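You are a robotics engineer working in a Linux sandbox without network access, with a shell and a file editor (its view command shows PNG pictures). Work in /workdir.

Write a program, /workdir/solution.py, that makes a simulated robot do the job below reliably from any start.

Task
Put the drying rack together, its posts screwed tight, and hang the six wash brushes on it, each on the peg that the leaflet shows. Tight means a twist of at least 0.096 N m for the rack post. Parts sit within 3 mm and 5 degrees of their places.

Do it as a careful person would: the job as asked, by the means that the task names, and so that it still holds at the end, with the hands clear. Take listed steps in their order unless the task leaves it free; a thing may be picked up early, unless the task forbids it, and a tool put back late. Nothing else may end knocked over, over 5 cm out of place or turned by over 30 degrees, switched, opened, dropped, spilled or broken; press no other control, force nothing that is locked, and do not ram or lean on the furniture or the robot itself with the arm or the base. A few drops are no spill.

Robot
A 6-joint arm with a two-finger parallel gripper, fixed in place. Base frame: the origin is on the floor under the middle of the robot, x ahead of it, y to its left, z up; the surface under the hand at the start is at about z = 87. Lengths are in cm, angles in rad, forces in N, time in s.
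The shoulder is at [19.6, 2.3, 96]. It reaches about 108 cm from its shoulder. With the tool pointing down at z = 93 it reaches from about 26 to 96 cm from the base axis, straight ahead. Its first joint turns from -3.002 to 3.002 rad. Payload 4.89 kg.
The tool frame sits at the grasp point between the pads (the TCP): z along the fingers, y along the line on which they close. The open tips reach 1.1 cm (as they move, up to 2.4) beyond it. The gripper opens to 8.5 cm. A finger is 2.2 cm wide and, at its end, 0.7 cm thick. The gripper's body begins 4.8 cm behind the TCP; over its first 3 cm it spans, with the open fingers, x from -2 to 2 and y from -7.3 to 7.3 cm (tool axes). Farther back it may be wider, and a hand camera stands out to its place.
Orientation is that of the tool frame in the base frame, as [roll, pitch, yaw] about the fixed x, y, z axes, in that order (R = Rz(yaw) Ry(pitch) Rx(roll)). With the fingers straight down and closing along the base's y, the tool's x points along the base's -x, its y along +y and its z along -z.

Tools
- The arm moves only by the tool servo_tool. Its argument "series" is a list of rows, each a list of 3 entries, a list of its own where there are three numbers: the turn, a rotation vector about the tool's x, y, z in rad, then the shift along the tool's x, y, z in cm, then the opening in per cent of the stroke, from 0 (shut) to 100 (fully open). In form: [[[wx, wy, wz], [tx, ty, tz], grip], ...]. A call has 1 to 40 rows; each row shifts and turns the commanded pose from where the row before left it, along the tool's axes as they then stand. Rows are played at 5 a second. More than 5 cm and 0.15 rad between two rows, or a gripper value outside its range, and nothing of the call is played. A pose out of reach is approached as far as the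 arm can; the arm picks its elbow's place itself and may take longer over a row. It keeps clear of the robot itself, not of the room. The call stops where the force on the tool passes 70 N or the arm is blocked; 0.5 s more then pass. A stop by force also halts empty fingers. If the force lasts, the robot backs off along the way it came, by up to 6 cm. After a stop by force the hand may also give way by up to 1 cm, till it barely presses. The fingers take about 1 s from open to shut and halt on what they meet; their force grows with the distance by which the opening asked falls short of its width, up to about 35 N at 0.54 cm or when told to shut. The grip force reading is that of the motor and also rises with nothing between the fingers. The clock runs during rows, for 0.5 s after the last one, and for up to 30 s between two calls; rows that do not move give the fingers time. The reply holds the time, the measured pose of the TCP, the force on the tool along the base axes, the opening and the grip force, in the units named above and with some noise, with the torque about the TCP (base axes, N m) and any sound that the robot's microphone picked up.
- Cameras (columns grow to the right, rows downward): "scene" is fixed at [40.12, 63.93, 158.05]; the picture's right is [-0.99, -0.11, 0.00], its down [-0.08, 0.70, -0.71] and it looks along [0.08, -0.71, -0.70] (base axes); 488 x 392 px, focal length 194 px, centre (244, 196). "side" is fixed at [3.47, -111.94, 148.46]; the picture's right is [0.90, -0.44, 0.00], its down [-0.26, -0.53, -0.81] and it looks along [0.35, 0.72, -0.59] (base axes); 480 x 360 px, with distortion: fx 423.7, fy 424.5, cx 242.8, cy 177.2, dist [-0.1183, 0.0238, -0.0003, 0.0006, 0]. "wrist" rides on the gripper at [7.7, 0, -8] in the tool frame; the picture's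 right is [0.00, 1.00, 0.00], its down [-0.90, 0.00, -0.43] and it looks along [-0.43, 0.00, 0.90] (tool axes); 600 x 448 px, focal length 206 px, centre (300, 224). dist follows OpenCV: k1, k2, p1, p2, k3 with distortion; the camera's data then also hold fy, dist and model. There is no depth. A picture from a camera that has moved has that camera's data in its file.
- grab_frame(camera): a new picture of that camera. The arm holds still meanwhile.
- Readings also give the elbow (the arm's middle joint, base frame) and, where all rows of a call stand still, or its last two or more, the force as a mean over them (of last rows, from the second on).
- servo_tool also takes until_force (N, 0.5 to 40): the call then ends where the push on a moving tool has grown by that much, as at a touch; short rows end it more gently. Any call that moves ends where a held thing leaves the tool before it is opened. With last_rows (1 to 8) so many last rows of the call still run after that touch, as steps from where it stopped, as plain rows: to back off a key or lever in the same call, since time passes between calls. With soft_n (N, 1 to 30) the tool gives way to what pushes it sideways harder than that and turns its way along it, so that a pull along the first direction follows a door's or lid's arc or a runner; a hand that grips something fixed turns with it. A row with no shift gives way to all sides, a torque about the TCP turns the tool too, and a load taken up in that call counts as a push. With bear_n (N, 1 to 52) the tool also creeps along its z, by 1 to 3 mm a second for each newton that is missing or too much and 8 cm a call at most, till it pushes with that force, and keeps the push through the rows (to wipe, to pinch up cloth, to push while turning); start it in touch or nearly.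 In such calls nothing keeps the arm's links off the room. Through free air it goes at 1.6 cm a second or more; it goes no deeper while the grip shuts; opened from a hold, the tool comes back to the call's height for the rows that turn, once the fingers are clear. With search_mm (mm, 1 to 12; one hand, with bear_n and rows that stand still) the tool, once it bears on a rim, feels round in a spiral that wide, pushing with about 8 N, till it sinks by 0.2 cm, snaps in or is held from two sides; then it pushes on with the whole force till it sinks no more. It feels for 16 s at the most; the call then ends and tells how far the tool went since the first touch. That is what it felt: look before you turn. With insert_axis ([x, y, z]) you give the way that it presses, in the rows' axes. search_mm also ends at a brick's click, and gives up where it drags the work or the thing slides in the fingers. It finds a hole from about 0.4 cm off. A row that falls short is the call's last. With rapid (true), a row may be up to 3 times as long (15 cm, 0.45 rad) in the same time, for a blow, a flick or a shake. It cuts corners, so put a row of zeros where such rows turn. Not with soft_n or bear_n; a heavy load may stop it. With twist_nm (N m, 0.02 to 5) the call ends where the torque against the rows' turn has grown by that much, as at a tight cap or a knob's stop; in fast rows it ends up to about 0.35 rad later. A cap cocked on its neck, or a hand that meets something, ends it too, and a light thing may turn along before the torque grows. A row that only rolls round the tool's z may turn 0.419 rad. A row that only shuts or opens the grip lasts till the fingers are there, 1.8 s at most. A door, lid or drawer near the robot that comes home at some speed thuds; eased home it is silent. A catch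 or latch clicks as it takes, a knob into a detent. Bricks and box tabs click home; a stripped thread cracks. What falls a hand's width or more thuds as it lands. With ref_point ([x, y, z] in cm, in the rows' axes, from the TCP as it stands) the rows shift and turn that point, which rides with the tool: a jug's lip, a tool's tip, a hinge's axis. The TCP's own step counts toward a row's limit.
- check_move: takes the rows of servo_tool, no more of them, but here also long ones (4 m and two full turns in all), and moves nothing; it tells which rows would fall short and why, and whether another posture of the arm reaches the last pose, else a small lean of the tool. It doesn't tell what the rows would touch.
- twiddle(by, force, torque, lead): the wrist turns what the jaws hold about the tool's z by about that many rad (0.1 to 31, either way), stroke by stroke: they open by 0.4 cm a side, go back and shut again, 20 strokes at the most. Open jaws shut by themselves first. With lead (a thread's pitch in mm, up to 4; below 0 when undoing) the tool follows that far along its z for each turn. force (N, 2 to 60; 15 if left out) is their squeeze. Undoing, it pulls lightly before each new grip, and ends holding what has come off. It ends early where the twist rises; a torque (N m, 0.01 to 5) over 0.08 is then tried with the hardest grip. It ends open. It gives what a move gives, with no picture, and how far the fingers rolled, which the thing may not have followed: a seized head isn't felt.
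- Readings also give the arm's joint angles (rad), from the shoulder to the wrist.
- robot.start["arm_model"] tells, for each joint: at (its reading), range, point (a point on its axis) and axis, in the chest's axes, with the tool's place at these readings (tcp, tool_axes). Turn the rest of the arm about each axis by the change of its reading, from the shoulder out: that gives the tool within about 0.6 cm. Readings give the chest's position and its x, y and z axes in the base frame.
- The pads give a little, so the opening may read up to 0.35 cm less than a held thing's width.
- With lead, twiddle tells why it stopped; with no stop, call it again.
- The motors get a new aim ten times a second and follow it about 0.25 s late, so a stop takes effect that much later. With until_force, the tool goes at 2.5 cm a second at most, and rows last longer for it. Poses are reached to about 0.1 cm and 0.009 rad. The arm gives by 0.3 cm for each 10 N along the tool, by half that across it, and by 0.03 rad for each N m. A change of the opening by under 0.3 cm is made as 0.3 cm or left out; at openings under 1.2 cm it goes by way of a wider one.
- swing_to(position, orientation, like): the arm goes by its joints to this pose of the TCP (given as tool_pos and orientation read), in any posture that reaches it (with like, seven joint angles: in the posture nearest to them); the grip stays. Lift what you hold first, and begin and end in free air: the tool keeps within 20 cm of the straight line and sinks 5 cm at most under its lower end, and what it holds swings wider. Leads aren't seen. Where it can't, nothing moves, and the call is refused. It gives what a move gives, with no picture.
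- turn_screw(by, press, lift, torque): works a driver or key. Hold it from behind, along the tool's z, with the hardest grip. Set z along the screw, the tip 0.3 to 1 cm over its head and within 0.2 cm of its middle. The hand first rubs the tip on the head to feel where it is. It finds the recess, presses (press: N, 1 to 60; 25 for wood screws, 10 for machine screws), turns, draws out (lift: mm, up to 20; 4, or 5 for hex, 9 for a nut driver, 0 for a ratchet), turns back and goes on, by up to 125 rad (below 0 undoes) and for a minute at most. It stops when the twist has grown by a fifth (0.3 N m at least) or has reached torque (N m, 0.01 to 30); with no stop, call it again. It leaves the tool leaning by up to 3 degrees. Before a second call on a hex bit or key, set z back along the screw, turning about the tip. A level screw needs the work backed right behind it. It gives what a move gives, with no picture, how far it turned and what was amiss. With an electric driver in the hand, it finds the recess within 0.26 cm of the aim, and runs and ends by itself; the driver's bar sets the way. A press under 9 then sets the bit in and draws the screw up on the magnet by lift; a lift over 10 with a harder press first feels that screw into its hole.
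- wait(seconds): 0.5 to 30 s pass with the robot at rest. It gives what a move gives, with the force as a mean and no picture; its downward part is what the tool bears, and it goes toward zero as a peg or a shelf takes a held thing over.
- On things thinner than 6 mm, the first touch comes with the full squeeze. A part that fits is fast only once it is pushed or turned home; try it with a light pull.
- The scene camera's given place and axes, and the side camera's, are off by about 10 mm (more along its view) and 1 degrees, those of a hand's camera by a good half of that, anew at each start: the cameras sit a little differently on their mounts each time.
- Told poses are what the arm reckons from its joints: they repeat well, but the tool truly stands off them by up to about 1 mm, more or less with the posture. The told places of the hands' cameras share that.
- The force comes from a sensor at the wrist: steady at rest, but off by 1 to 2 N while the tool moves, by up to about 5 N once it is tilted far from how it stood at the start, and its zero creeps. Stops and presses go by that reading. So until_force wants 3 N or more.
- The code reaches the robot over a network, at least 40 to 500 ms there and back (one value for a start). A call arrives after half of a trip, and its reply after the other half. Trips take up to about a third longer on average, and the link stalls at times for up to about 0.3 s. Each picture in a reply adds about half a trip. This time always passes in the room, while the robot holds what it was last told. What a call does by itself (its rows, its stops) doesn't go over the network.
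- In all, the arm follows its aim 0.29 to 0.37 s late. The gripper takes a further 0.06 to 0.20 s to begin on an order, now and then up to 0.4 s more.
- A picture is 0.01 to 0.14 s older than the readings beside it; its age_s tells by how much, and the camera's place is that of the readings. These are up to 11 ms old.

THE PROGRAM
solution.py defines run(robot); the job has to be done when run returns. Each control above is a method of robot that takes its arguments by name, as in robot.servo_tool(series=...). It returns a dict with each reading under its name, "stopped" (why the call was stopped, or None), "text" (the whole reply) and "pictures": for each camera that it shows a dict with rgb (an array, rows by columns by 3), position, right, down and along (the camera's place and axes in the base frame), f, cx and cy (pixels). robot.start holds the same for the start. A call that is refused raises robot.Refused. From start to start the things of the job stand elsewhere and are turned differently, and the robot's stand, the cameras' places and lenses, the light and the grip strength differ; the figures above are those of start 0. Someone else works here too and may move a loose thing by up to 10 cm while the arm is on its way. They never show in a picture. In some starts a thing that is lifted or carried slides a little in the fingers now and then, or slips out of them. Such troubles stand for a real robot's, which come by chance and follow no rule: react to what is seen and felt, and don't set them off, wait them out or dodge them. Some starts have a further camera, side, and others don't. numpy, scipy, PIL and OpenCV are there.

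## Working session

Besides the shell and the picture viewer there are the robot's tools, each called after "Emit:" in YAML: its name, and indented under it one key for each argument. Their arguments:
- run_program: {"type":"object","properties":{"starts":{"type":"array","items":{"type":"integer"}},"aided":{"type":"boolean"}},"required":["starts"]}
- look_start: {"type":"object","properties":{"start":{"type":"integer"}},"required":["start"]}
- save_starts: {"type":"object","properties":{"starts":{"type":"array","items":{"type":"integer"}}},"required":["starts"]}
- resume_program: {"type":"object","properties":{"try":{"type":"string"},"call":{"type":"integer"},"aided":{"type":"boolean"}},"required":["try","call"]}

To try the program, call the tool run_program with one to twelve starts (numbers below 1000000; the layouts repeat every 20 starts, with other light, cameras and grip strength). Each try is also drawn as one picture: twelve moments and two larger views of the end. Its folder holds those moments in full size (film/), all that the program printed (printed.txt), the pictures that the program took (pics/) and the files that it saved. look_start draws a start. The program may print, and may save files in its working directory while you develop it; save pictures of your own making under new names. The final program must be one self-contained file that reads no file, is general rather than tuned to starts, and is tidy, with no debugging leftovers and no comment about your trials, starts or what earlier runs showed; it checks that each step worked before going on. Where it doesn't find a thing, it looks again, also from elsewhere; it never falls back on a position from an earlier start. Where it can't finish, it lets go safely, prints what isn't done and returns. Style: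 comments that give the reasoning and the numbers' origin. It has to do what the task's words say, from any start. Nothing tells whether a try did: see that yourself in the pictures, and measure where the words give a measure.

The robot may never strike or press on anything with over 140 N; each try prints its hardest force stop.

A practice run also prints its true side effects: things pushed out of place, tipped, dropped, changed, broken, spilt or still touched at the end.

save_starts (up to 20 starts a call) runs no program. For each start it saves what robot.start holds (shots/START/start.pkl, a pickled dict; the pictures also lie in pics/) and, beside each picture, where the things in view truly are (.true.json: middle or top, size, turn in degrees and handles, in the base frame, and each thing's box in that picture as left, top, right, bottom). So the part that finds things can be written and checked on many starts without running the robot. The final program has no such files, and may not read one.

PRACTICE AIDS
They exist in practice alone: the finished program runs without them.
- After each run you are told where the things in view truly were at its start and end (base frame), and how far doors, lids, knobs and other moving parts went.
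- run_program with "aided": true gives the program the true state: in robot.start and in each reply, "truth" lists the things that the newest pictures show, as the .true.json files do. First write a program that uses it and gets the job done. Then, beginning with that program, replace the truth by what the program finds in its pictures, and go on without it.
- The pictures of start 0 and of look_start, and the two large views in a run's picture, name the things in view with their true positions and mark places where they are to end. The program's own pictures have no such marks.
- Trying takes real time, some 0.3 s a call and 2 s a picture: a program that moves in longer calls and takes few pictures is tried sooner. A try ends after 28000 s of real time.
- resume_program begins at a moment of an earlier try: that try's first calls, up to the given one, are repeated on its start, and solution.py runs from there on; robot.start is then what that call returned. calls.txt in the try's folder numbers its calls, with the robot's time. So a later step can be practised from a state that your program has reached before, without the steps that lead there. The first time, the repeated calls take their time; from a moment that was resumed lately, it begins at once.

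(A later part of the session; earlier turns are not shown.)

View /workdir/my/x.png

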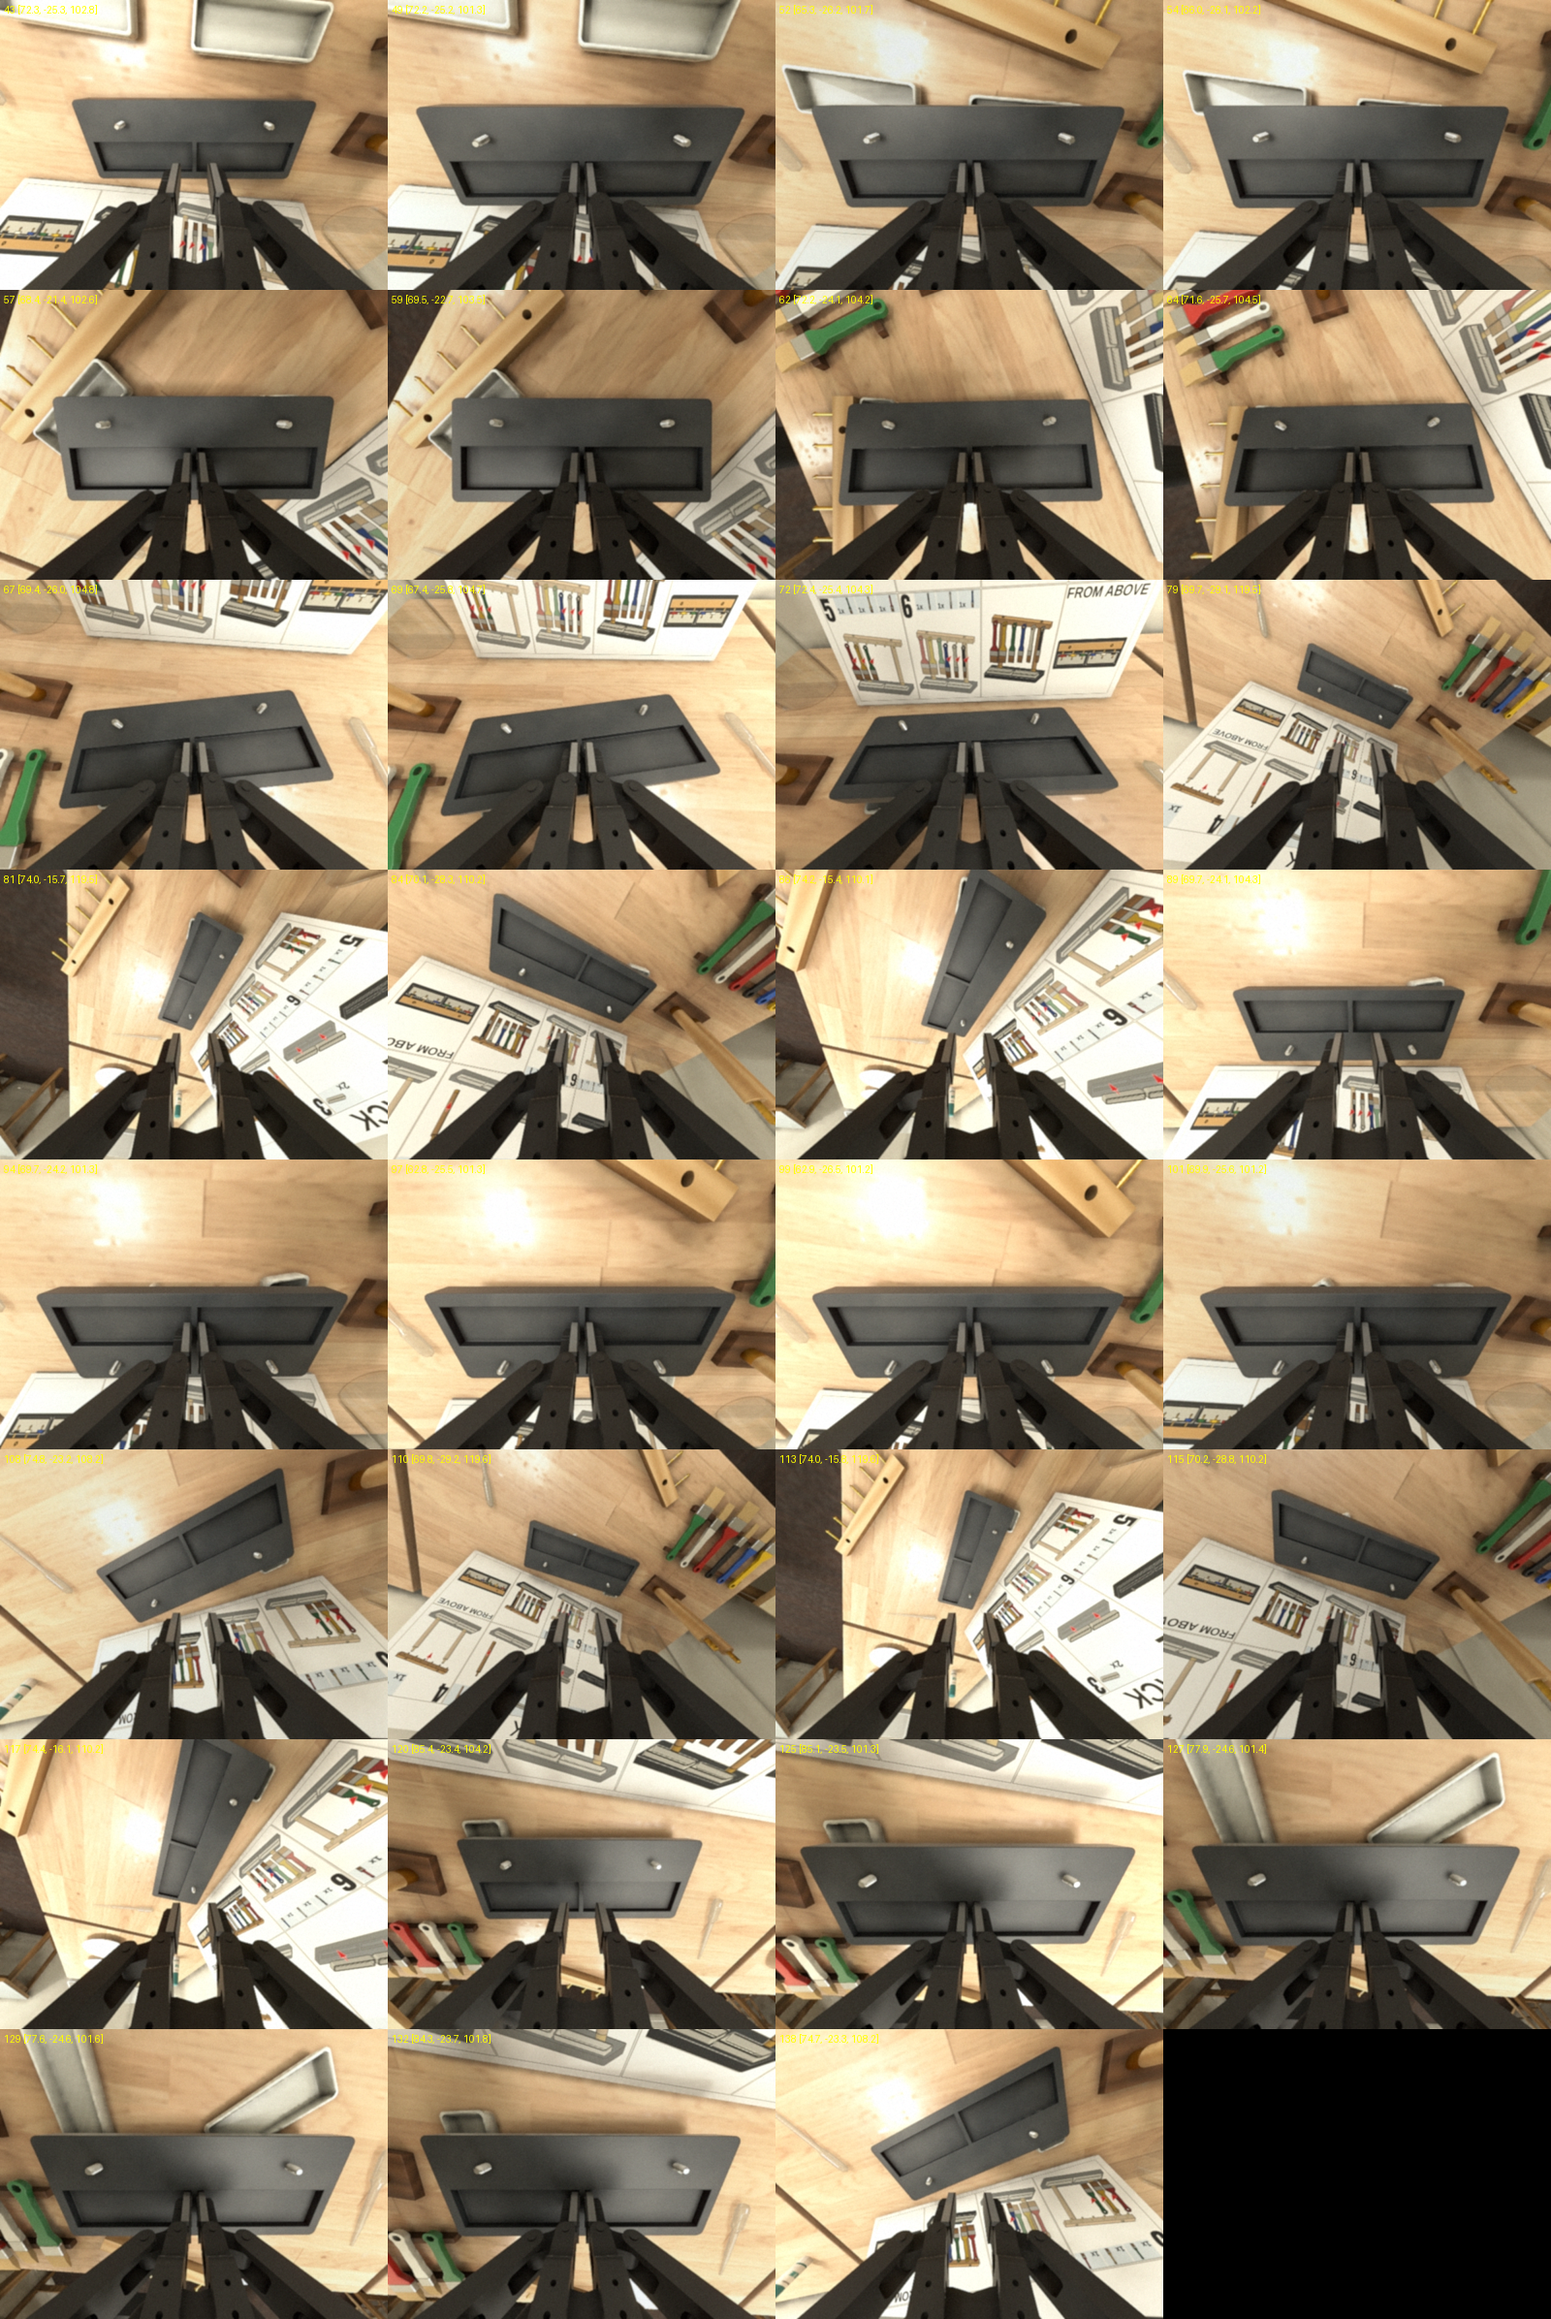

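```bash
cd /workdir; ./dev.sh; md5sum solution.py; cat src/b_arm.py
```

```text
bf210c0a72a4e94900e3829e9ab5669b  solution.py


# ---------------------------------------------------------------------------------------------
# The arm: kinematics, and moves given as poses in the base frame.
# ---------------------------------------------------------------------------------------------
class Trouble(Exception):
    """A step did not go as it should; the message says what was seen or felt."""


class Missing(Trouble):
    """A thing was looked for all over the desk, and not found."""


class Chain:
    """The six joints, in the posture that the arm starts in: elbow up, wrist not flipped."""

    def __init__(self, start):
        model = start["arm_model"]
        point = np.array(model["point"], float) + start["chest position"]
        axis = np.array(model["axis"], float)
        across = axis[1]

        def in_plane(v):
            return norm(v - across * (v @ across))

        wrist = point[5] + axis[5] * ((point[6] - point[5]) @ axis[5])
        self.foot = point[0]
        self.upper, self.fore = in_plane(point[3] - point[1]), in_plane(point[4] - point[3])
        self.elbow_side = (point[3] - point[0]) @ across
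        self.wrist_side = (wrist - point[0]) @ across
        self.wrist_link = in_plane(wrist - point[4])
        self.hand = norm(np.array(model["tcp"]) + start["chest position"] - wrist)
        self.low, self.high = np.array(model["range"], float)[[0, 1, 3, 4, 5, 6]].T

    def joints(self, T):
        """The joint angles for a pose of the TCP, or None where the arm is too short."""
        z = T[:3, 2]
        wrist = T[:3, 3] - self.hand * z - self.foot
        radius = np.hypot(wrist[0], wrist[1])
        if radius < self.wrist_side + 1:
            return None
        q1 = np.arctan2(wrist[1], wrist[0]) - np.arcsin(self.wrist_side / radius)
        out, across = self._plane(q1)
        q5 = np.arccos(np.clip(-z @ across, -1, 1))
        link = unit(np.cross(z, across))
        ahead, up = (wrist - self.wrist_link * link) @ out, (wrist - self.wrist_link * link)[2]
        bend = (ahead ** 2 + up ** 2 - self.upper ** 2 - self.fore ** 2) / (2 * self.upper * self.fore)
        if abs(bend) > 1:
            return None
        q3 = np.arccos(bend)
        q2 = np.arctan2(ahead, up) - np.arctan2(self.fore * np.sin(q3), self.upper + self.fore * bend)
        q4 = q2 + q3 - np.arctan2(-link[2], link @ out)
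        q6 = np.arctan2(np.cross(-link, T[:3, 0]) @ z, -link @ T[:3, 0])
        return np.array([q1, q2, q3, q4, q5, q6])

    def spare(self, q):
        """How far the joint nearest to its limit is from it."""
        return -1.0 if q is None else min((q - self.low).min(), (self.high - q).min())

    def radius(self, z):
        """How far from the foot the tool gets pointing down at height z, with the elbow bent by 0.4 rad."""
        stretch = np.cos(0.4 / 2) * (self.upper + self.fore)
        return np.hypot(np.sqrt(stretch ** 2 - (z + self.hand - self.foot[2]) ** 2) + self.wrist_link, self.wrist_side)

    def turn(self, q):
        """The tool's axes at these joint angles."""
        out, across = self._plane(q[0])
        pitch = q[1] + q[2] - q[3]
        link = np.cos(pitch) * out - np.sin(pitch) * Z
        z = np.sin(q[4]) * np.cross(across, link) - np.cos(q[4]) * across
        x = -np.cos(q[5]) * link - np.sin(q[5]) * np.cross(z, link)
        return np.c_[x, np.cross(z, x), z]

    def spheres(self, T, q):
        """Rows of x, y, z and radius that cover the forearm and the wrist."""
        out, across = self._plane(q[0])
        wrist = T[:3, 3] - self.hand * T[:3, 2]
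        middle = wrist - self.wrist_link * unit(np.cross(T[:3, 2], across))
        fore_end = middle - (self.wrist_side - self.elbow_side) * across
        elbow = self.foot + self.upper * (np.sin(q[1]) * out + np.cos(q[1]) * Z) + self.elbow_side * across
        lid = fore_end - 1.5 * across  # by check_move, the wrist's first joint stands out this far
        links = ((wrist, middle, 3), (middle, lid, 4), (lid, elbow, 9))
        centres = np.vstack([np.linspace(a, b, count) for a, b, count in links])
        return np.c_[centres, np.full(len(centres), 5.8)]

    @staticmethod
    def _plane(q1):
        return np.array([np.cos(q1), np.sin(q1), 0]), np.array([-np.sin(q1), np.cos(q1), 0])


STROKE = 8.5  # cm between the open fingers


class Arm:
    """Keeps the readings and the commanded pose, from which the rows of each call go on."""

    def __init__(self, robot):
        self.robot = robot
        self.chain = Chain(robot.start)
        self.read(robot.start)
        self.aim = self.T.copy()
        self.opening = min(100 * self.width / STROKE, 100.0)

    def read(self, reply):
        self.reply = reply
        self.T = pose(reply["tool_pos"], Rotation.from_euler("xyz", reply["orientation"]).as_matrix())
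        self.force = np.array(reply["contact_force"], float)
        self.width = float(reply["grip_width"])
        self.stopped = reply.get("stopped") or ""
        self.emptied = "left the tool" in self.stopped
        return reply

    def adopt(self, reply):
        """Take the readings of a call that moved the commanded pose by itself."""
        self.read(reply)
        self.aim = self.T.copy()
        return reply

    def play(self, poses, settle=1, **options):
        """Go through these poses, one a row. True unless the call was stopped."""
        rows = []
        for T in list(poses) + [poses[-1] if len(poses) else self.aim] * settle:
            step = step_between(self.aim, T)
            rows.append([step[3:].tolist(), step[:3].tolist(), self.opening])
            self.aim = T
        for first in range(0, len(rows), 40):
            self.read(self.robot.servo_tool(series=rows[first:first + 40], **options))
            if self.stopped:
                self.aim = self.T.copy()
                if self.emptied:
                    raise Trouble("it slipped out of the fingers")
                return False
        return True

    def way(self, start, goal, stride=3.0, swing=0.12):
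        """Poses along the straight line, turning the way round that the last joint allows."""
        a, b = self.chain.joints(start), self.chain.joints(goal)
        step = step_between(start, goal)
        if a is None or b is None or (norm(step[3:]) < 0.3 and abs(b[5] - a[5]) < np.pi):
            def turn(s):
                return (start @ nudge(step * s))[:3, :3]
        else:
            def turn(s):
                return self.chain.turn(a + (b - a) * s)
        fine = Rotation.from_matrix([turn(s) for s in np.linspace(0, 1, 13)])
        angle = 12 * (fine[:-1].inv() * fine[1:]).magnitude().max()
        count = int(np.ceil(max(apart(start, goal) / stride, angle / swing, 1)))
        return [pose(start[:3, 3] + (goal[:3, 3] - start[:3, 3]) * s, turn(s))
                for s in np.arange(1, count) / count] + [goal]

    def route(self, goals, **pace):
        poses = [self.aim]
        for goal in goals:
            poses += self.way(poses[-1], goal, **pace)
        return poses[1:]

    def go(self, *goals, **pace):
        """A move through free air. If it meets something, the hand goes a little way back."""
        poses = [self.aim] + self.route(goals, **pace)
        if not self.play(poses[1:]) or apart(self.T, goals[-1]) > 0.6:
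            why = self.stopped or "it fell %.1f cm short" % apart(self.T, goals[-1])
            self.aim = self.T.copy()
            if norm(self.force) > 20 or "force" in why:
                off = [norm(step_between(self.T, T) * (1, 1, 1, 20, 20, 20)) for T in poses]  # the hand is 20 cm long
                came = poses[:1 + int(np.argmin(off))]
                self.play(self.route(came[-2:][::-1], stride=1.0))
            raise Trouble("the arm did not get through: %s" % why.split(";")[0])
        # The arm stands within half a step (0.05 cm, 0.0045 rad) of its aim. Any more is sag or
        # drift, which the next move is to make good.
        gap, turn = self.T[:3, 3] - self.aim[:3, 3], step_between(self.aim, self.T)[3:]
        self.aim = pose(gap - np.clip(gap, -0.06, 0.06)) @ self.aim @ spin(turn - np.clip(turn, -0.006, 0.006), 1)

    def feel(self, goal, force, stride=0.3):
        """A slow move that ends at a touch. True if it touched."""
        return not self.play(self.route([goal], stride=stride, swing=0.03), until_force=force)

    def fingers(self, width):
        self.opening = float(np.clip(100 * width / STROKE, 0, 100))
        self.play([], settle=2)
        return self.width
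```

Emit:
run_program:
  starts: [491]

```text
start 491: the program ran to its end; ended at 1109 s after 425 calls; force stops 0; side effects: none; picture: runs/084_start491/film.png
truly, at the start (base frame, cm): drying rack base middle [78.8, -24.4, 88.6], turned 97.0 degrees; drip dish middle [67.7, -20.5, 87.8], turned -87.0 degrees; drip dish middle [67.6, -36.3, 87.8], turned -90.0 degrees; peg rail middle [57.9, -25.9, 87.8], turned -100.0 degrees; red wash brush middle [60.5, 0.9, 88.5], turned -84.0 degrees; yellow wash brush middle [59.5, 13.2, 88.5], turned -84.0 degrees; green wash brush middle [61.7, -7.2, 88.5], turned -84.0 degrees; blue wash brush middle [60.3, 9.1, 88.5], turned -84.0 degrees; white wash brush middle [61.7, -3.1, 88.5], turned -84.0 degrees; black wash brush middle [61.1, 5.1, 88.5], turned -84.0 degrees; rack post middle [76.3, 3.3, 97.6], turned -94.0 degrees; rack post middle [75.9, -3.1, 97.6], turned -94.0 degrees; brush rest middle [61.5, 3.1, 87.6], turned -84.0 degrees; post holder middle [76.1, 0.1, 88.1], turned -94.0 degrees
truly, at the end (base frame, cm): drying rack base middle [78.2, -24.8, 88.6], turned -82.0 degrees; drip dish middle [75.8, -19.3, 89.1], turned -82.0 degrees; drip dish middle [77.4, -30.7, 89.1], turned -82.0 degrees; peg rail middle [79.1, -24.7, 106.6], turned -82.0 degrees; red wash brush middle [76.4, -15.4, 99.6], turned -81.0 degrees; yellow wash brush middle [76.9, -19.2, 99.8], turned -82.0 degrees; green wash brush middle [77.6, -22.9, 100.0], turned -82.0 degrees; blue wash brush middle [77.9, -26.7, 100.2], turned -81.0 degrees; white wash brush middle [78.7, -30.4, 100.4], turned -82.0 degrees; black wash brush middle [79.1, -34.2, 100.6], turned -82.0 degrees; rack post middle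 [79.7, -16.9, 98.4], turned 96.0 degrees; rack post middle [81.7, -32.0, 98.4], turned 95.0 degrees; drying rack leaflet middle [97.3, -26.5, 100.3], turned -90.0 degrees; post holder middle [76.1, 0.1, 88.1], turned -94.0 degrees; dropper middle [70.0, -48.0, 87.7], turned -160.0 degrees; lid middle [92.0, 6.0, 103.7], turned -180.0 degrees
truly, parts that move: art cupboard drawer slides from 0 (shut) to 445 (open) mm: 0 at the start, 0 to 0 on the way, 0 at the end
id [ 78.603 -30.394 100.593]
      fit black brush v[135] s0.60 l0.77 n193 step [-0.001 -0.077  0.034 -0.012 -0.01  -0.013] mid [ 79.101 -34.296 100.67 ]
      fit black brush v[136] s0.50 l0.27 n238 step [ 0.075 -0.217 -0.312  0.008  0.01  -0.011] mid [ 79.349 -34.413 100.745]
The rack is built, and the brushes hang on it.
                                                                                                                                                                                                                                                                                                                                                                                                                                                                                                                                                                                                                                                                                                                                                                                                                                                                                                                                                                                                                                                                                                                                                                                                                                                                                                                                                                                                                                                                                                                                                                                                                                                              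                                                                                                                                                                                                                                                                                                              
#97 right dish: the dish is not seen in its place
#158 rail: it slipped out of the fingers
#178 rail: the base is not where it was
#214 rail: the base is nowhere to be seen
#248 rail: the rail is not seen in its place
#331 blue brush: it slipped out of the fingers
cpu 184
```

```bash
cd /workdir; cp my/final_083.py solution.py; awk '/== turn the base/{p=1} /== left dish/{if(p)exit} p' runs/084_start491/printed.txt | cut -c1-190 | head -150
```

```text
== turn the base #30 cpu 30
    #31 servo t89 2  [70.51, -7.47, 118.33] F [-0.1, 0.2, 0.5] w 2.48  
    #32 servo t92 12  [79.74, -24.28, 94.77] F [-0.3, 0.5, 0.2] w 2.48  
    #33 view 13
      fit base v[13] s0.54 l0.82 n460 step [-0.053  0.023  0.    -0.     0.    -0.001] mid [ 78.782 -24.41   88.599]
    #34 servo t94 3  [79.7, -24.36, 93.76] F [0.6, 0.4, 0.6] w 2.48  
    #35 servo t96 8 {'until_force': 6.0} [79.66, -24.35, 90.77] F [0.1, 0.0, 0.5] w 2.48  
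    #36 servo t98 2  [79.67, -24.26, 90.77] F [-3.3, 1.6, 0.6] w 0.48  
    #37 servo t100 4  [79.72, -24.28, 93.19] F [0.2, -0.4, -10.0] w 0.48  
    #38 view 14
      fit base v[14] s0.81 l0.80 n410 step [ 0.043  0.016  0.082 -0.005 -0.001 -0.002] mid [ 78.81  -24.395  91.098]
      fit base v[14] s0.81 l0.80 n410 step [ 0.04   0.016  0.282 -0.005 -0.001 -0.002] mid [ 78.809 -24.398  91.098]
      fit base v[14] s0.56 l0.74 n413 step [ 0.052 -0.078  0.139  0.009 -0.001 -0.002] mid [ 78.924 -24.373  90.456]
      fit base v[14] s0.54 l0.74 n417 step [ 0.011 -0.149  0.167  0.018 -0.002 -0.002] mid [ 79.014 -24.404  89.984]
      fit base v[14] s0.49 l0.77 n425 step [-0.038 -0.228  0.239  0.017  0.009 -0.005] mid [ 79.095 -24.426  89.557]
      fit base v[14] s0.38 l0.77 n446 step [-0.    -0.095  0.04  -0.001  0.001 -0.002] mid [ 78.932 -24.421  88.857]
      fit base v[14] s0.40 l0.78 n450 step [ 0.057 -0.178 -0.075  0.007 -0.004 -0.001] mid [ 79.021 -24.361  88.242]
      fit base v[14] s0.81 l0.80 n410 step [ 0.042  0.016  0.082 -0.005 -0.001 -0.002] mid [ 78.809 -24.396  91.098]
      fit base v[14] s0.81 l0.80 n410 step [ 0.046  0.017  0.082 -0.005 -0.    -0.003] mid [ 78.809 -24.392  91.099]
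      fit base v[14] s0.63 l0.80 n410 step [ 0.048  0.009  0.022 -0.002 -0.006 -0.001] mid [ 78.822 -24.398  91.038]
    #39 servo t103 9  [72.29, -25.18, 93.28] F [0.4, 0.2, -9.8] w 0.48  
    #40 view 15
      fit base v[15] s0.80 l0.84 n410 step [ 0.013 -0.005 -0.005 -0.002  0.001 -0.   ] mid [ 71.358 -25.284  91.192]
      fit base v[15] s0.80 l0.84 n410 step [ 0.013 -0.005  0.195 -0.002  0.001 -0.   ] mid [ 71.358 -25.283  91.192]
      fit base v[15] s0.54 l0.78 n414 step [ 0.04  -0.09   0.06   0.011  0.    -0.   ] mid [ 71.461 -25.245  90.557]
      fit base v[15] s0.47 l0.78 n417 step [ 0.019 -0.167  0.051  0.017  0.    -0.   ] mid [ 71.549 -25.255  90.048]
      fit base v[15] s0.46 l0.82 n385 step [ 0.009 -0.022 -0.07  -0.001  0.007  0.   ] mid [ 71.377 -25.275  89.427]
      fit base v[15] s0.40 l0.83 n396 step [-0.06  -0.081 -0.052  0.005  0.003  0.001] mid [ 71.455 -25.341  88.945]
      fit base v[15] s0.37 l0.81 n396 step [-0.    -0.13   0.22   0.001 -0.     0.001] mid [ 71.49  -25.282  88.717]
      fit base v[15] s0.80 l0.84 n410 step [ 0.013 -0.005 -0.005 -0.002  0.001 -0.   ] mid [ 71.358 -25.283  91.192]
      fit base v[15] s0.80 l0.84 n410 step [ 0.014 -0.005 -0.005 -0.002  0.001 -0.   ] mid [ 71.358 -25.283  91.192]
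      fit base v[15] s0.80 l0.84 n410 step [ 0.014 -0.005 -0.005 -0.002  0.001 -0.   ] mid [ 71.358 -25.283  91.192]
    #41 servo t108 15  [71.87, -26.07, 93.24] F [0.3, 0.2, -9.4] w 0.48  
    #42 view 16
      fit base v[16] s0.75 l0.85 n411 step [-0.02  -0.009 -0.022 -0.013 -0.001  0.001] mid [ 71.288 -25.322  91.129]
      fit base v[16] s0.75 l0.85 n411 step [-0.02  -0.01   0.177 -0.013 -0.001  0.001] mid [ 71.288 -25.323  91.128]
      fit base v[16] s0.55 l0.76 n416 step [ 0.009 -0.108 -0.026 -0.005  0.002 -0.   ] mid [ 71.383 -25.391  90.426]
      fit base v[16] s0.46 l0.77 n407 step [ 0.03  -0.181  0.016  0.    -0.001 -0.   ] mid [ 71.445 -25.445  89.967]
      fit base v[16] s0.46 l0.84 n402 step [-0.026 -0.217  0.24   0.004  0.002 -0.001] mid [ 71.43  -25.51   89.691]
      fit base v[16] s0.40 l0.86 n402 step [ 0.025 -0.091  0.336 -0.021  0.002 -0.   ] mid [ 71.37  -25.346  89.287]
      fit base v[16] s0.34 l0.84 n360 step [ 0.037 -0.175 -0.193  0.007 -0.002 -0.   ] mid [ 71.453 -25.447  88.258]
      fit base v[16] s0.75 l0.85 n411 step [-0.022 -0.008 -0.022 -0.013 -0.002  0.001] mid [ 71.286 -25.322  91.129]
      fit base v[16] s0.75 l0.85 n411 step [-0.02  -0.008 -0.022 -0.013 -0.001  0.001] mid [ 71.287 -25.321  91.129]
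      fit base v[16] s0.75 l0.85 n411 step [-0.019 -0.007 -0.022 -0.013 -0.001  0.   ] mid [ 71.287 -25.32   91.129]
    #43 servo t112 15  [70.96, -26.26, 93.21] F [0.2, 0.2, -9.4] w 0.48  
    #44 view 17
      fit base v[17] s0.76 l0.84 n410 step [ 0.024 -0.018 -0.021 -0.01   0.001 -0.   ] mid [ 71.358 -25.371  91.091]
      fit base v[17] s0.76 l0.84 n410 step [ 0.023 -0.019  0.179 -0.01   0.001 -0.   ] mid [ 71.357 -25.371  91.091]
      fit base v[17] s0.50 l0.76 n416 step [ 0.023 -0.102 -0.016  0.003  0.001 -0.   ] mid [ 71.316 -25.466  90.395]
      fit base v[17] s0.48 l0.77 n417 step [ 0.011 -0.147  0.118  0.009  0.005 -0.001] mid [ 71.288 -25.515  90.029]
      fit base v[17] s0.47 l0.81 n408 step [-0.064 -0.208  0.239  0.011  0.001 -0.   ] mid [ 71.19  -25.542  89.651]
      fit base v[17] s0.37 l0.83 n418 step [-0.001 -0.067  0.036  0.005  0.005 -0.002] mid [ 71.312 -25.431  88.948]
      fit base v[17] s0.37 l0.84 n428 step [-0.058 -0.113  0.174  0.01   0.002 -0.001] mid [ 71.234 -25.456  88.585]
      fit base v[17] s0.76 l0.84 n410 step [ 0.024 -0.018 -0.021 -0.01   0.001 -0.   ] mid [ 71.358 -25.371  91.09 ]
      fit base v[17] s0.76 l0.84 n410 step [ 0.021 -0.019 -0.021 -0.01   0.001 -0.   ] mid [ 71.355 -25.371  91.09 ]
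      fit base v[17] s0.76 l0.84 n410 step [ 0.026 -0.018 -0.02  -0.01   0.001 -0.   ] mid [ 71.36  -25.372  91.091]
    #45 servo t117 15  [70.33, -25.36, 93.27] F [0.4, -0.1, -9.4] w 0.48  
    #46 view 18
      fit base v[18] s0.72 l0.82 n404 step [-0.015 -0.024 -0.02  -0.011 -0.001  0.002] mid [ 71.322 -25.236  91.146]
      fit base v[18] s0.71 l0.82 n404 step [-0.016 -0.023  0.18  -0.011 -0.001  0.002] mid [ 71.322 -25.234  91.145]
      fit base v[18] s0.56 l0.75 n413 step [-0.003 -0.098 -0.004  0.    -0.003  0.002] mid [ 71.231 -25.256  90.461]
      fit base v[18] s0.46 l0.72 n423 step [-0.041 -0.16  -0.003  0.007 -0.003  0.002] mid [ 71.154 -25.228  89.962]
      fit base v[18] s0.49 l0.79 n427 step [ 0.093 -0.215  0.169  0.004 -0.004  0.003] mid [ 71.121 -25.367  89.634]
      fit base v[18] s0.41 l0.82 n428 step [-0.03  -0.278  0.165  0.01  -0.007  0.003] mid [ 71.033 -25.248  89.13 ]
      fit base v[18] s0.33 l0.82 n442 step [ 0.015 -0.095  0.126  0.012  0.005 -0.   ] mid [ 71.219 -25.289  88.591]
      fit base v[18] s0.71 l0.82 n404 step [-0.017 -0.024 -0.02  -0.011 -0.002  0.002] mid [ 71.322 -25.234  91.145]
      fit base v[18] s0.71 l0.82 n404 step [-0.015 -0.023 -0.02  -0.011 -0.001  0.002] mid [ 71.323 -25.235  91.145]
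      fit base v[18] s0.71 l0.82 n404 step [-0.015 -0.025 -0.02  -0.011 -0.001  0.002] mid [ 71.321 -25.236  91.145]
    #47 servo t120 8  [77.24, -24.56, 93.34] F [-1.1, -0.5, -5.8] w 0.48  
    #48 view 19
      fit base v[19] s0.33 l0.77 n399 step [ 0.001  0.001 -0.039 -0.007  0.006  0.002] mid [ 78.279 -24.443  91.193]
      fit base v[19] s0.41 l0.83 n400 step [-0.059 -0.062 -0.338 -0.007 -0.004  0.001] mid [ 78.21  -24.375  90.693]
      fit base v[19] s0.38 l0.83 n415 step [ 0.043 -0.041  0.057  0.028 -0.008  0.005] mid [ 78.183 -24.475  90.587]
      fit base v[19] s0.38 l0.83 n411 step [ 0.002 -0.349  0.158  0.004 -0.007  0.003] mid [ 77.911 -24.467  90.187]
      fit base v[19] s0.37 l0.88 n426 step [-0.065 -0.158  0.065  0.015 -0.004 -0.003] mid [ 78.075 -24.385  89.595]
      fit base v[19] s0.36 l0.88 n431 step [ 0.038 -0.239 -0.004  0.025  0.003  0.005] mid [ 77.994 -24.51   89.024]
      fit base v[19] s0.35 l0.90 n414 step [-0.045 -0.088  0.21  -0.002  0.006  0.004] mid [ 78.175 -24.41   88.74 ]
      fit base v[19] s0.39 l0.82 n386 step [-0.011 -0.071 -0.51  -0.018  0.006 -0.003] mid [ 78.227 -24.437  90.72 ]
      fit base v[19] s0.44 l0.87 n294 step [ 0.002 -0.634 -1.239 -0.08  -0.     0.   ] mid [ 77.773 -24.494  89.984]
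      fit base v[19] s0.48 l0.83 n329 step [-0.042 -0.93  -1.254 -0.209  0.004 -0.001] mid [ 77.677 -24.467  89.938]
      fit base v[19] s0.33 l0.77 n399 step [ 0.001  0.001 -0.039 -0.007  0.006  0.002] mid [ 78.279 -24.443  91.193]
      fit base v[19] s0.41 l0.83 n400 step [-0.059 -0.062 -0.338 -0.007 -0.004  0.001] mid [ 78.21  -24.375  90.693]
      fit base v[19] s0.38 l0.83 n415 step [ 0.043 -0.041  0.057  0.028 -0.008  0.005] mid [ 78.183 -24.475  90.587]
      fit base v[19] s0.38 l0.83 n411 step [ 0.002 -0.349  0.158  0.004 -0.007  0.003] mid [ 77.911 -24.467  90.187]
      fit base v[19] s0.37 l0.88 n426 step [-0.065 -0.158  0.065  0.015 -0.004 -0.003] mid [ 78.075 -24.385  89.595]
      fit base v[19] s0.36 l0.88 n431 step [ 0.038 -0.239 -0.004  0.025  0.003  0.005] mid [ 77.994 -24.51   89.024]
      fit base v[19] s0.35 l0.90 n414 step [-0.045 -0.088  0.21  -0.002  0.006  0.004] mid [ 78.175 -24.41   88.74 ]
      fit base v[19] s0.39 l0.82 n386 step [-0.011 -0.071 -0.51  -0.018  0.006 -0.003] mid [ 78.227 -24.437  90.72 ]
      fit base v[19] s0.44 l0.87 n294 step [ 0.002 -0.634 -1.239 -0.08  -0.     0.   ] mid [ 77.773 -24.494  89.984]
      fit base v[19] s0.48 l0.83 n329 step [-0.042 -0.93  -1.254 -0.209  0.004 -0.001] mid [ 77.677 -24.467  89.938]
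      fit base v[19] s0.39 l0.76 n411 step [-0.146 -0.2   -0.108 -0.04  -0.006  0.004] mid [ 78.21  -24.284  91.252]
      fit base v[19] s0.43 l0.83 n419 step [-0.04  -0.267 -0.432 -0.002  0.001 -0.   ] mid [ 78.149 -24.41   90.414]
      fit base v[19] s0.37 l0.86 n326 step [-0.007 -0.309 -0.23  -0.017 -0.005 -0.   ] mid [ 77.854 -24.468  90.907]
      fit base v[19] s0.47 l0.87 n327 step [ 0.029 -0.562 -0.609 -0.108 -0.002 -0.001] mid [ 77.698 -24.526  90.038]
      fit base v[19] s0.34 l0.72 n407 step [-0.015 -0.388  0.256 -0.002 -0.016  0.007] mid [ 77.956 -24.43   91.669]
      fit base v[19] s0.37 l0.78 n426 step [-0.18  -0.086 -0.226 -0.042  0.006 -0.004] mid [ 78.432 -24.243  90.819]
      fit base v[19] s0.38 l0.88 n330 step [ 0.082  0.101 -0.131 -0.009 -0.008  0.001] mid [ 78.125 -24.519  90.816]
      fit base v[19] s0.75 l0.88 n328 step [-0.007 -0.371 -0.184 -0.12  -0.003 -0.001] mid [ 77.815 -24.474  90.34 ]
      fit base v[19] s0.35 l0.71 n409 step [ 0.067 -0.328  0.12  -0.033 -0.026  0.018] mid [ 78.14  -24.476  91.694]
      fit base v[19] s0.35 l0.72 n425 step [ 0.154 -0.397 -0.103  0.015 -0.007  0.005] mid [ 78.121 -24.596  90.93 ]
      fit base v[19] s0.74 l0.90 n327 step [ 0.027  0.184 -0.52   0.028 -0.    -0.001] mid [ 77.814 -24.512  90.345]
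      fit base v[19] s0.75 l0.88 n328 step [-0.006 -0.019 -0.071  0.03  -0.004 -0.001] mid [ 77.815 -24.474  90.339]
    #49 servo t125 7  [76.57, -24.65, 93.77] F [-0.8, -1.5, -4.6] w 0.48  
    #50 view 20
      fit base v[20] s0.35 l0.70 n327 step [-0.004 -0.062  0.011  0.004  0.001 -0.008] mid [ 78.229 -24.414  91.271]
      fit base v[20] s0.35 l0.70 n327 step [ 0.009 -0.063  0.219  0.002 -0.    -0.007] mid [ 78.232 -24.426  91.28 ]
      fit base v[20] s0.37 l0.73 n325 step [ 0.025 -0.142  0.156 -0.008  0.002 -0.008] mid [ 78.171 -24.452  90.716]
      fit base v[20] s0.38 l0.83 n323 step [-0.057 -0.241 -0.127 -0.015  0.005 -0.008] mid [ 78.076 -24.387  89.933]
      fit base v[20] s0.41 l0.88 n322 step [ 0.032 -0.246 -0.209  0.013 -0.005 -0.007] mid [ 78.037 -24.465  89.35 ]
      fit base v[20] s0.41 l0.89 n322 step [-0.027 -0.323  0.077 -0.014  0.001 -0.007] mid [ 77.996 -24.421  89.137]
      fit base v[20] s0.44 l0.90 n320 step [ 0.016 -0.379  0.061 -0.015 -0.003 -0.006] mid [ 77.946 -24.463  88.62 ]
      fit base v[20] s0.35 l0.68 n327 step [ 0.013 -0.028  0.082  0.018 -0.001 -0.007] mid [ 78.242 -24.426  91.342]
      fit base v[20] s0.51 l0.91 n229 step [-0.032 -1.014 -1.308 -0.218 -0.003 -0.006] mid [ 77.636 -24.451  89.912]
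      fit base v[20] s0.49 l0.92 n230 step [-0.01  -0.834 -2.357 -0.246 -0.003 -0.007] mid [ 77.864 -24.44   88.853]
      fit base v[20] s0.35 l0.70 n327 step [-0.004 -0.062  0.011  0.004  0.001 -0.008] mid [ 78.229 -24.414  91.271]
      fit base v[20] s0.35 l0.70 n327 step [ 0.009 -0.063  0.219  0.002 -0.    -0.007] mid [ 78.232 -24.426  91.28 ]
      fit base v[20] s0.37 l0.73 n325 step [ 0.025 -0.142  0.156 -0.008  0.002 -0.008] mid [ 78.171 -24.452  90.716]
      fit base v[20] s0.38 l0.83 n323 step [-0.057 -0.241 -0.127 -0.015  0.005 -0.008] mid [ 78.076 -24.387  89.933]
      fit base v[20] s0.41 l0.88 n322 step [ 0.032 -0.246 -0.209  0.013 -0.005 -0.007] mid [ 78.037 -24.465  89.35 ]
      fit base v[20] s0.41 l0.89 n322 step [-0.027 -0.323  0.077 -0.014  0.001 -0.007] mid [ 77.996 -24.421  89.137]
      fit base v[20] s0.44 l0.90 n320 step [ 0.016 -0.379  0.061 -0.015 -0.003 -0.006] mid [ 77.946 -24.463  88.62 ]
      fit base v[20] s0.35 l0.68 n327 step [ 0.013 -0.028  0.082  0.018 -0.001 -0.007] mid [ 78.242 -24.426  91.342]
      fit base v[20] s0.51 l0.91 n229 step [-0.032 -1.014 -1.308 -0.218 -0.003 -0.006] mid [ 77.636 -24.451  89.912]
      fit base v[20] s0.49 l0.92 n230 step [-0.01  -0.834 -2.357 -0.246 -0.003 -0.007] mid [ 77.864 -24.44   88.853]
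      fit base v[20] s0.34 l0.68 n328 step [ 0.068 -0.133 -0.174  0.031  0.002 -0.008] mid [ 78.316 -24.478  91.233]
      fit base v[20] s0.35 l0.70 n328 step [-0.06  -0.226  0.032 -0.014 -0.002 -0.007] mid [ 78.248 -24.352  90.934]
      fit base v[20] s0.43 l0.92 n229 step [-0.063 -0.572 -0.709 -0.126 -0.012 -0.011] mid [ 77.634 -24.406  90.454]
      fit base v[20] s0.52 l0.92 n229 step [-0.044 -0.475 -0.768 -0.063 -0.003 -0.007] mid [ 77.627 -24.44   89.906]
      fit base v[20] s0.36 l0.65 n255 step [-0.031 -0.175 -0.062  0.027 -0.021  0.003] mid [ 78.397 -24.333  91.504]
      fit base v[20] s0.38 l0.66 n313 step [-0.017 -0.187 -0.045  0.043 -0.005 -0.004] mid [ 78.362 -24.378  91.009]
      fit base v[20] s0.47 l0.90 n269 step [-0.012 -0.144 -0.362 -0.042  0.028  0.007] mid [ 77.733 -24.508  90.671]
      fit base v[20] s0.51 l0.91 n230 step [ 0.045  0.017 -0.559  0.025 -0.001 -0.008] mid [ 77.729 -24.518  89.968]
      fit base v[20] s0.29 l0.63 n416 step [ 0.04   0.127  0.313  0.07  -0.05   0.027] mid [ 78.572 -24.342  92.126]
      fit base v[20] s0.30 l0.66 n414 step [ 0.053 -0.134  0.211  0.007 -0.026  0.009] mid [ 78.477 -24.402  91.468]
      fit base v[20] s0.80 l0.92 n333 step [ 0.052  0.501 -0.275 -0.001  0.    -0.009] mid [ 78.025 -24.489  90.447]
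      fit base v[20] s0.79 l0.92 n333 step [ 0.014  0.272  0.179  0.001 -0.004 -0.011] mid [ 78.006 -24.449  90.457]
    #51 servo t129 5  [75.55, -24.71, 93.57] F [-1.0, -2.6, -2.5] w 0.48  
    #52 servo t132 12 {'until_force': 12.0} [75.45, -24.75, 91.16] F [-1.9, -2.6, -1.9] w 0.48 stopped in row 12: the force on the tool changed by as much as was ask 
    #53 servo t133 2  [75.45, -24.75, 91.17] F [-0.6, -3.0, 3.7] w 2.48  
    #54 servo t135 6  [72.3, -25.18, 93.62] F [0.2, -2.7, 3.1] w 2.48  
    #55 servo t141 27  [81.89, -25.66, 100.29] F [-0.6, 0.1, 0.2] w 2.48  
    #56 view 21
      fit base v[21] s0.85 l0.68 n376 step [-0.066  0.065  0.    -0.    -0.     0.004] mid [ 78.26  -24.347  88.599]
      fit base v[21] s0.85 l0.68 n376 step [-0.067  0.066  0.    -0.    -0.     0.004] mid [ 78.261 -24.346  88.599]
      fit base v[21] s0.85 l0.68 n376 step [-0.067  0.066  0.    -0.    -0.     0.004] mid [ 78.261 -24.346  88.599]
```

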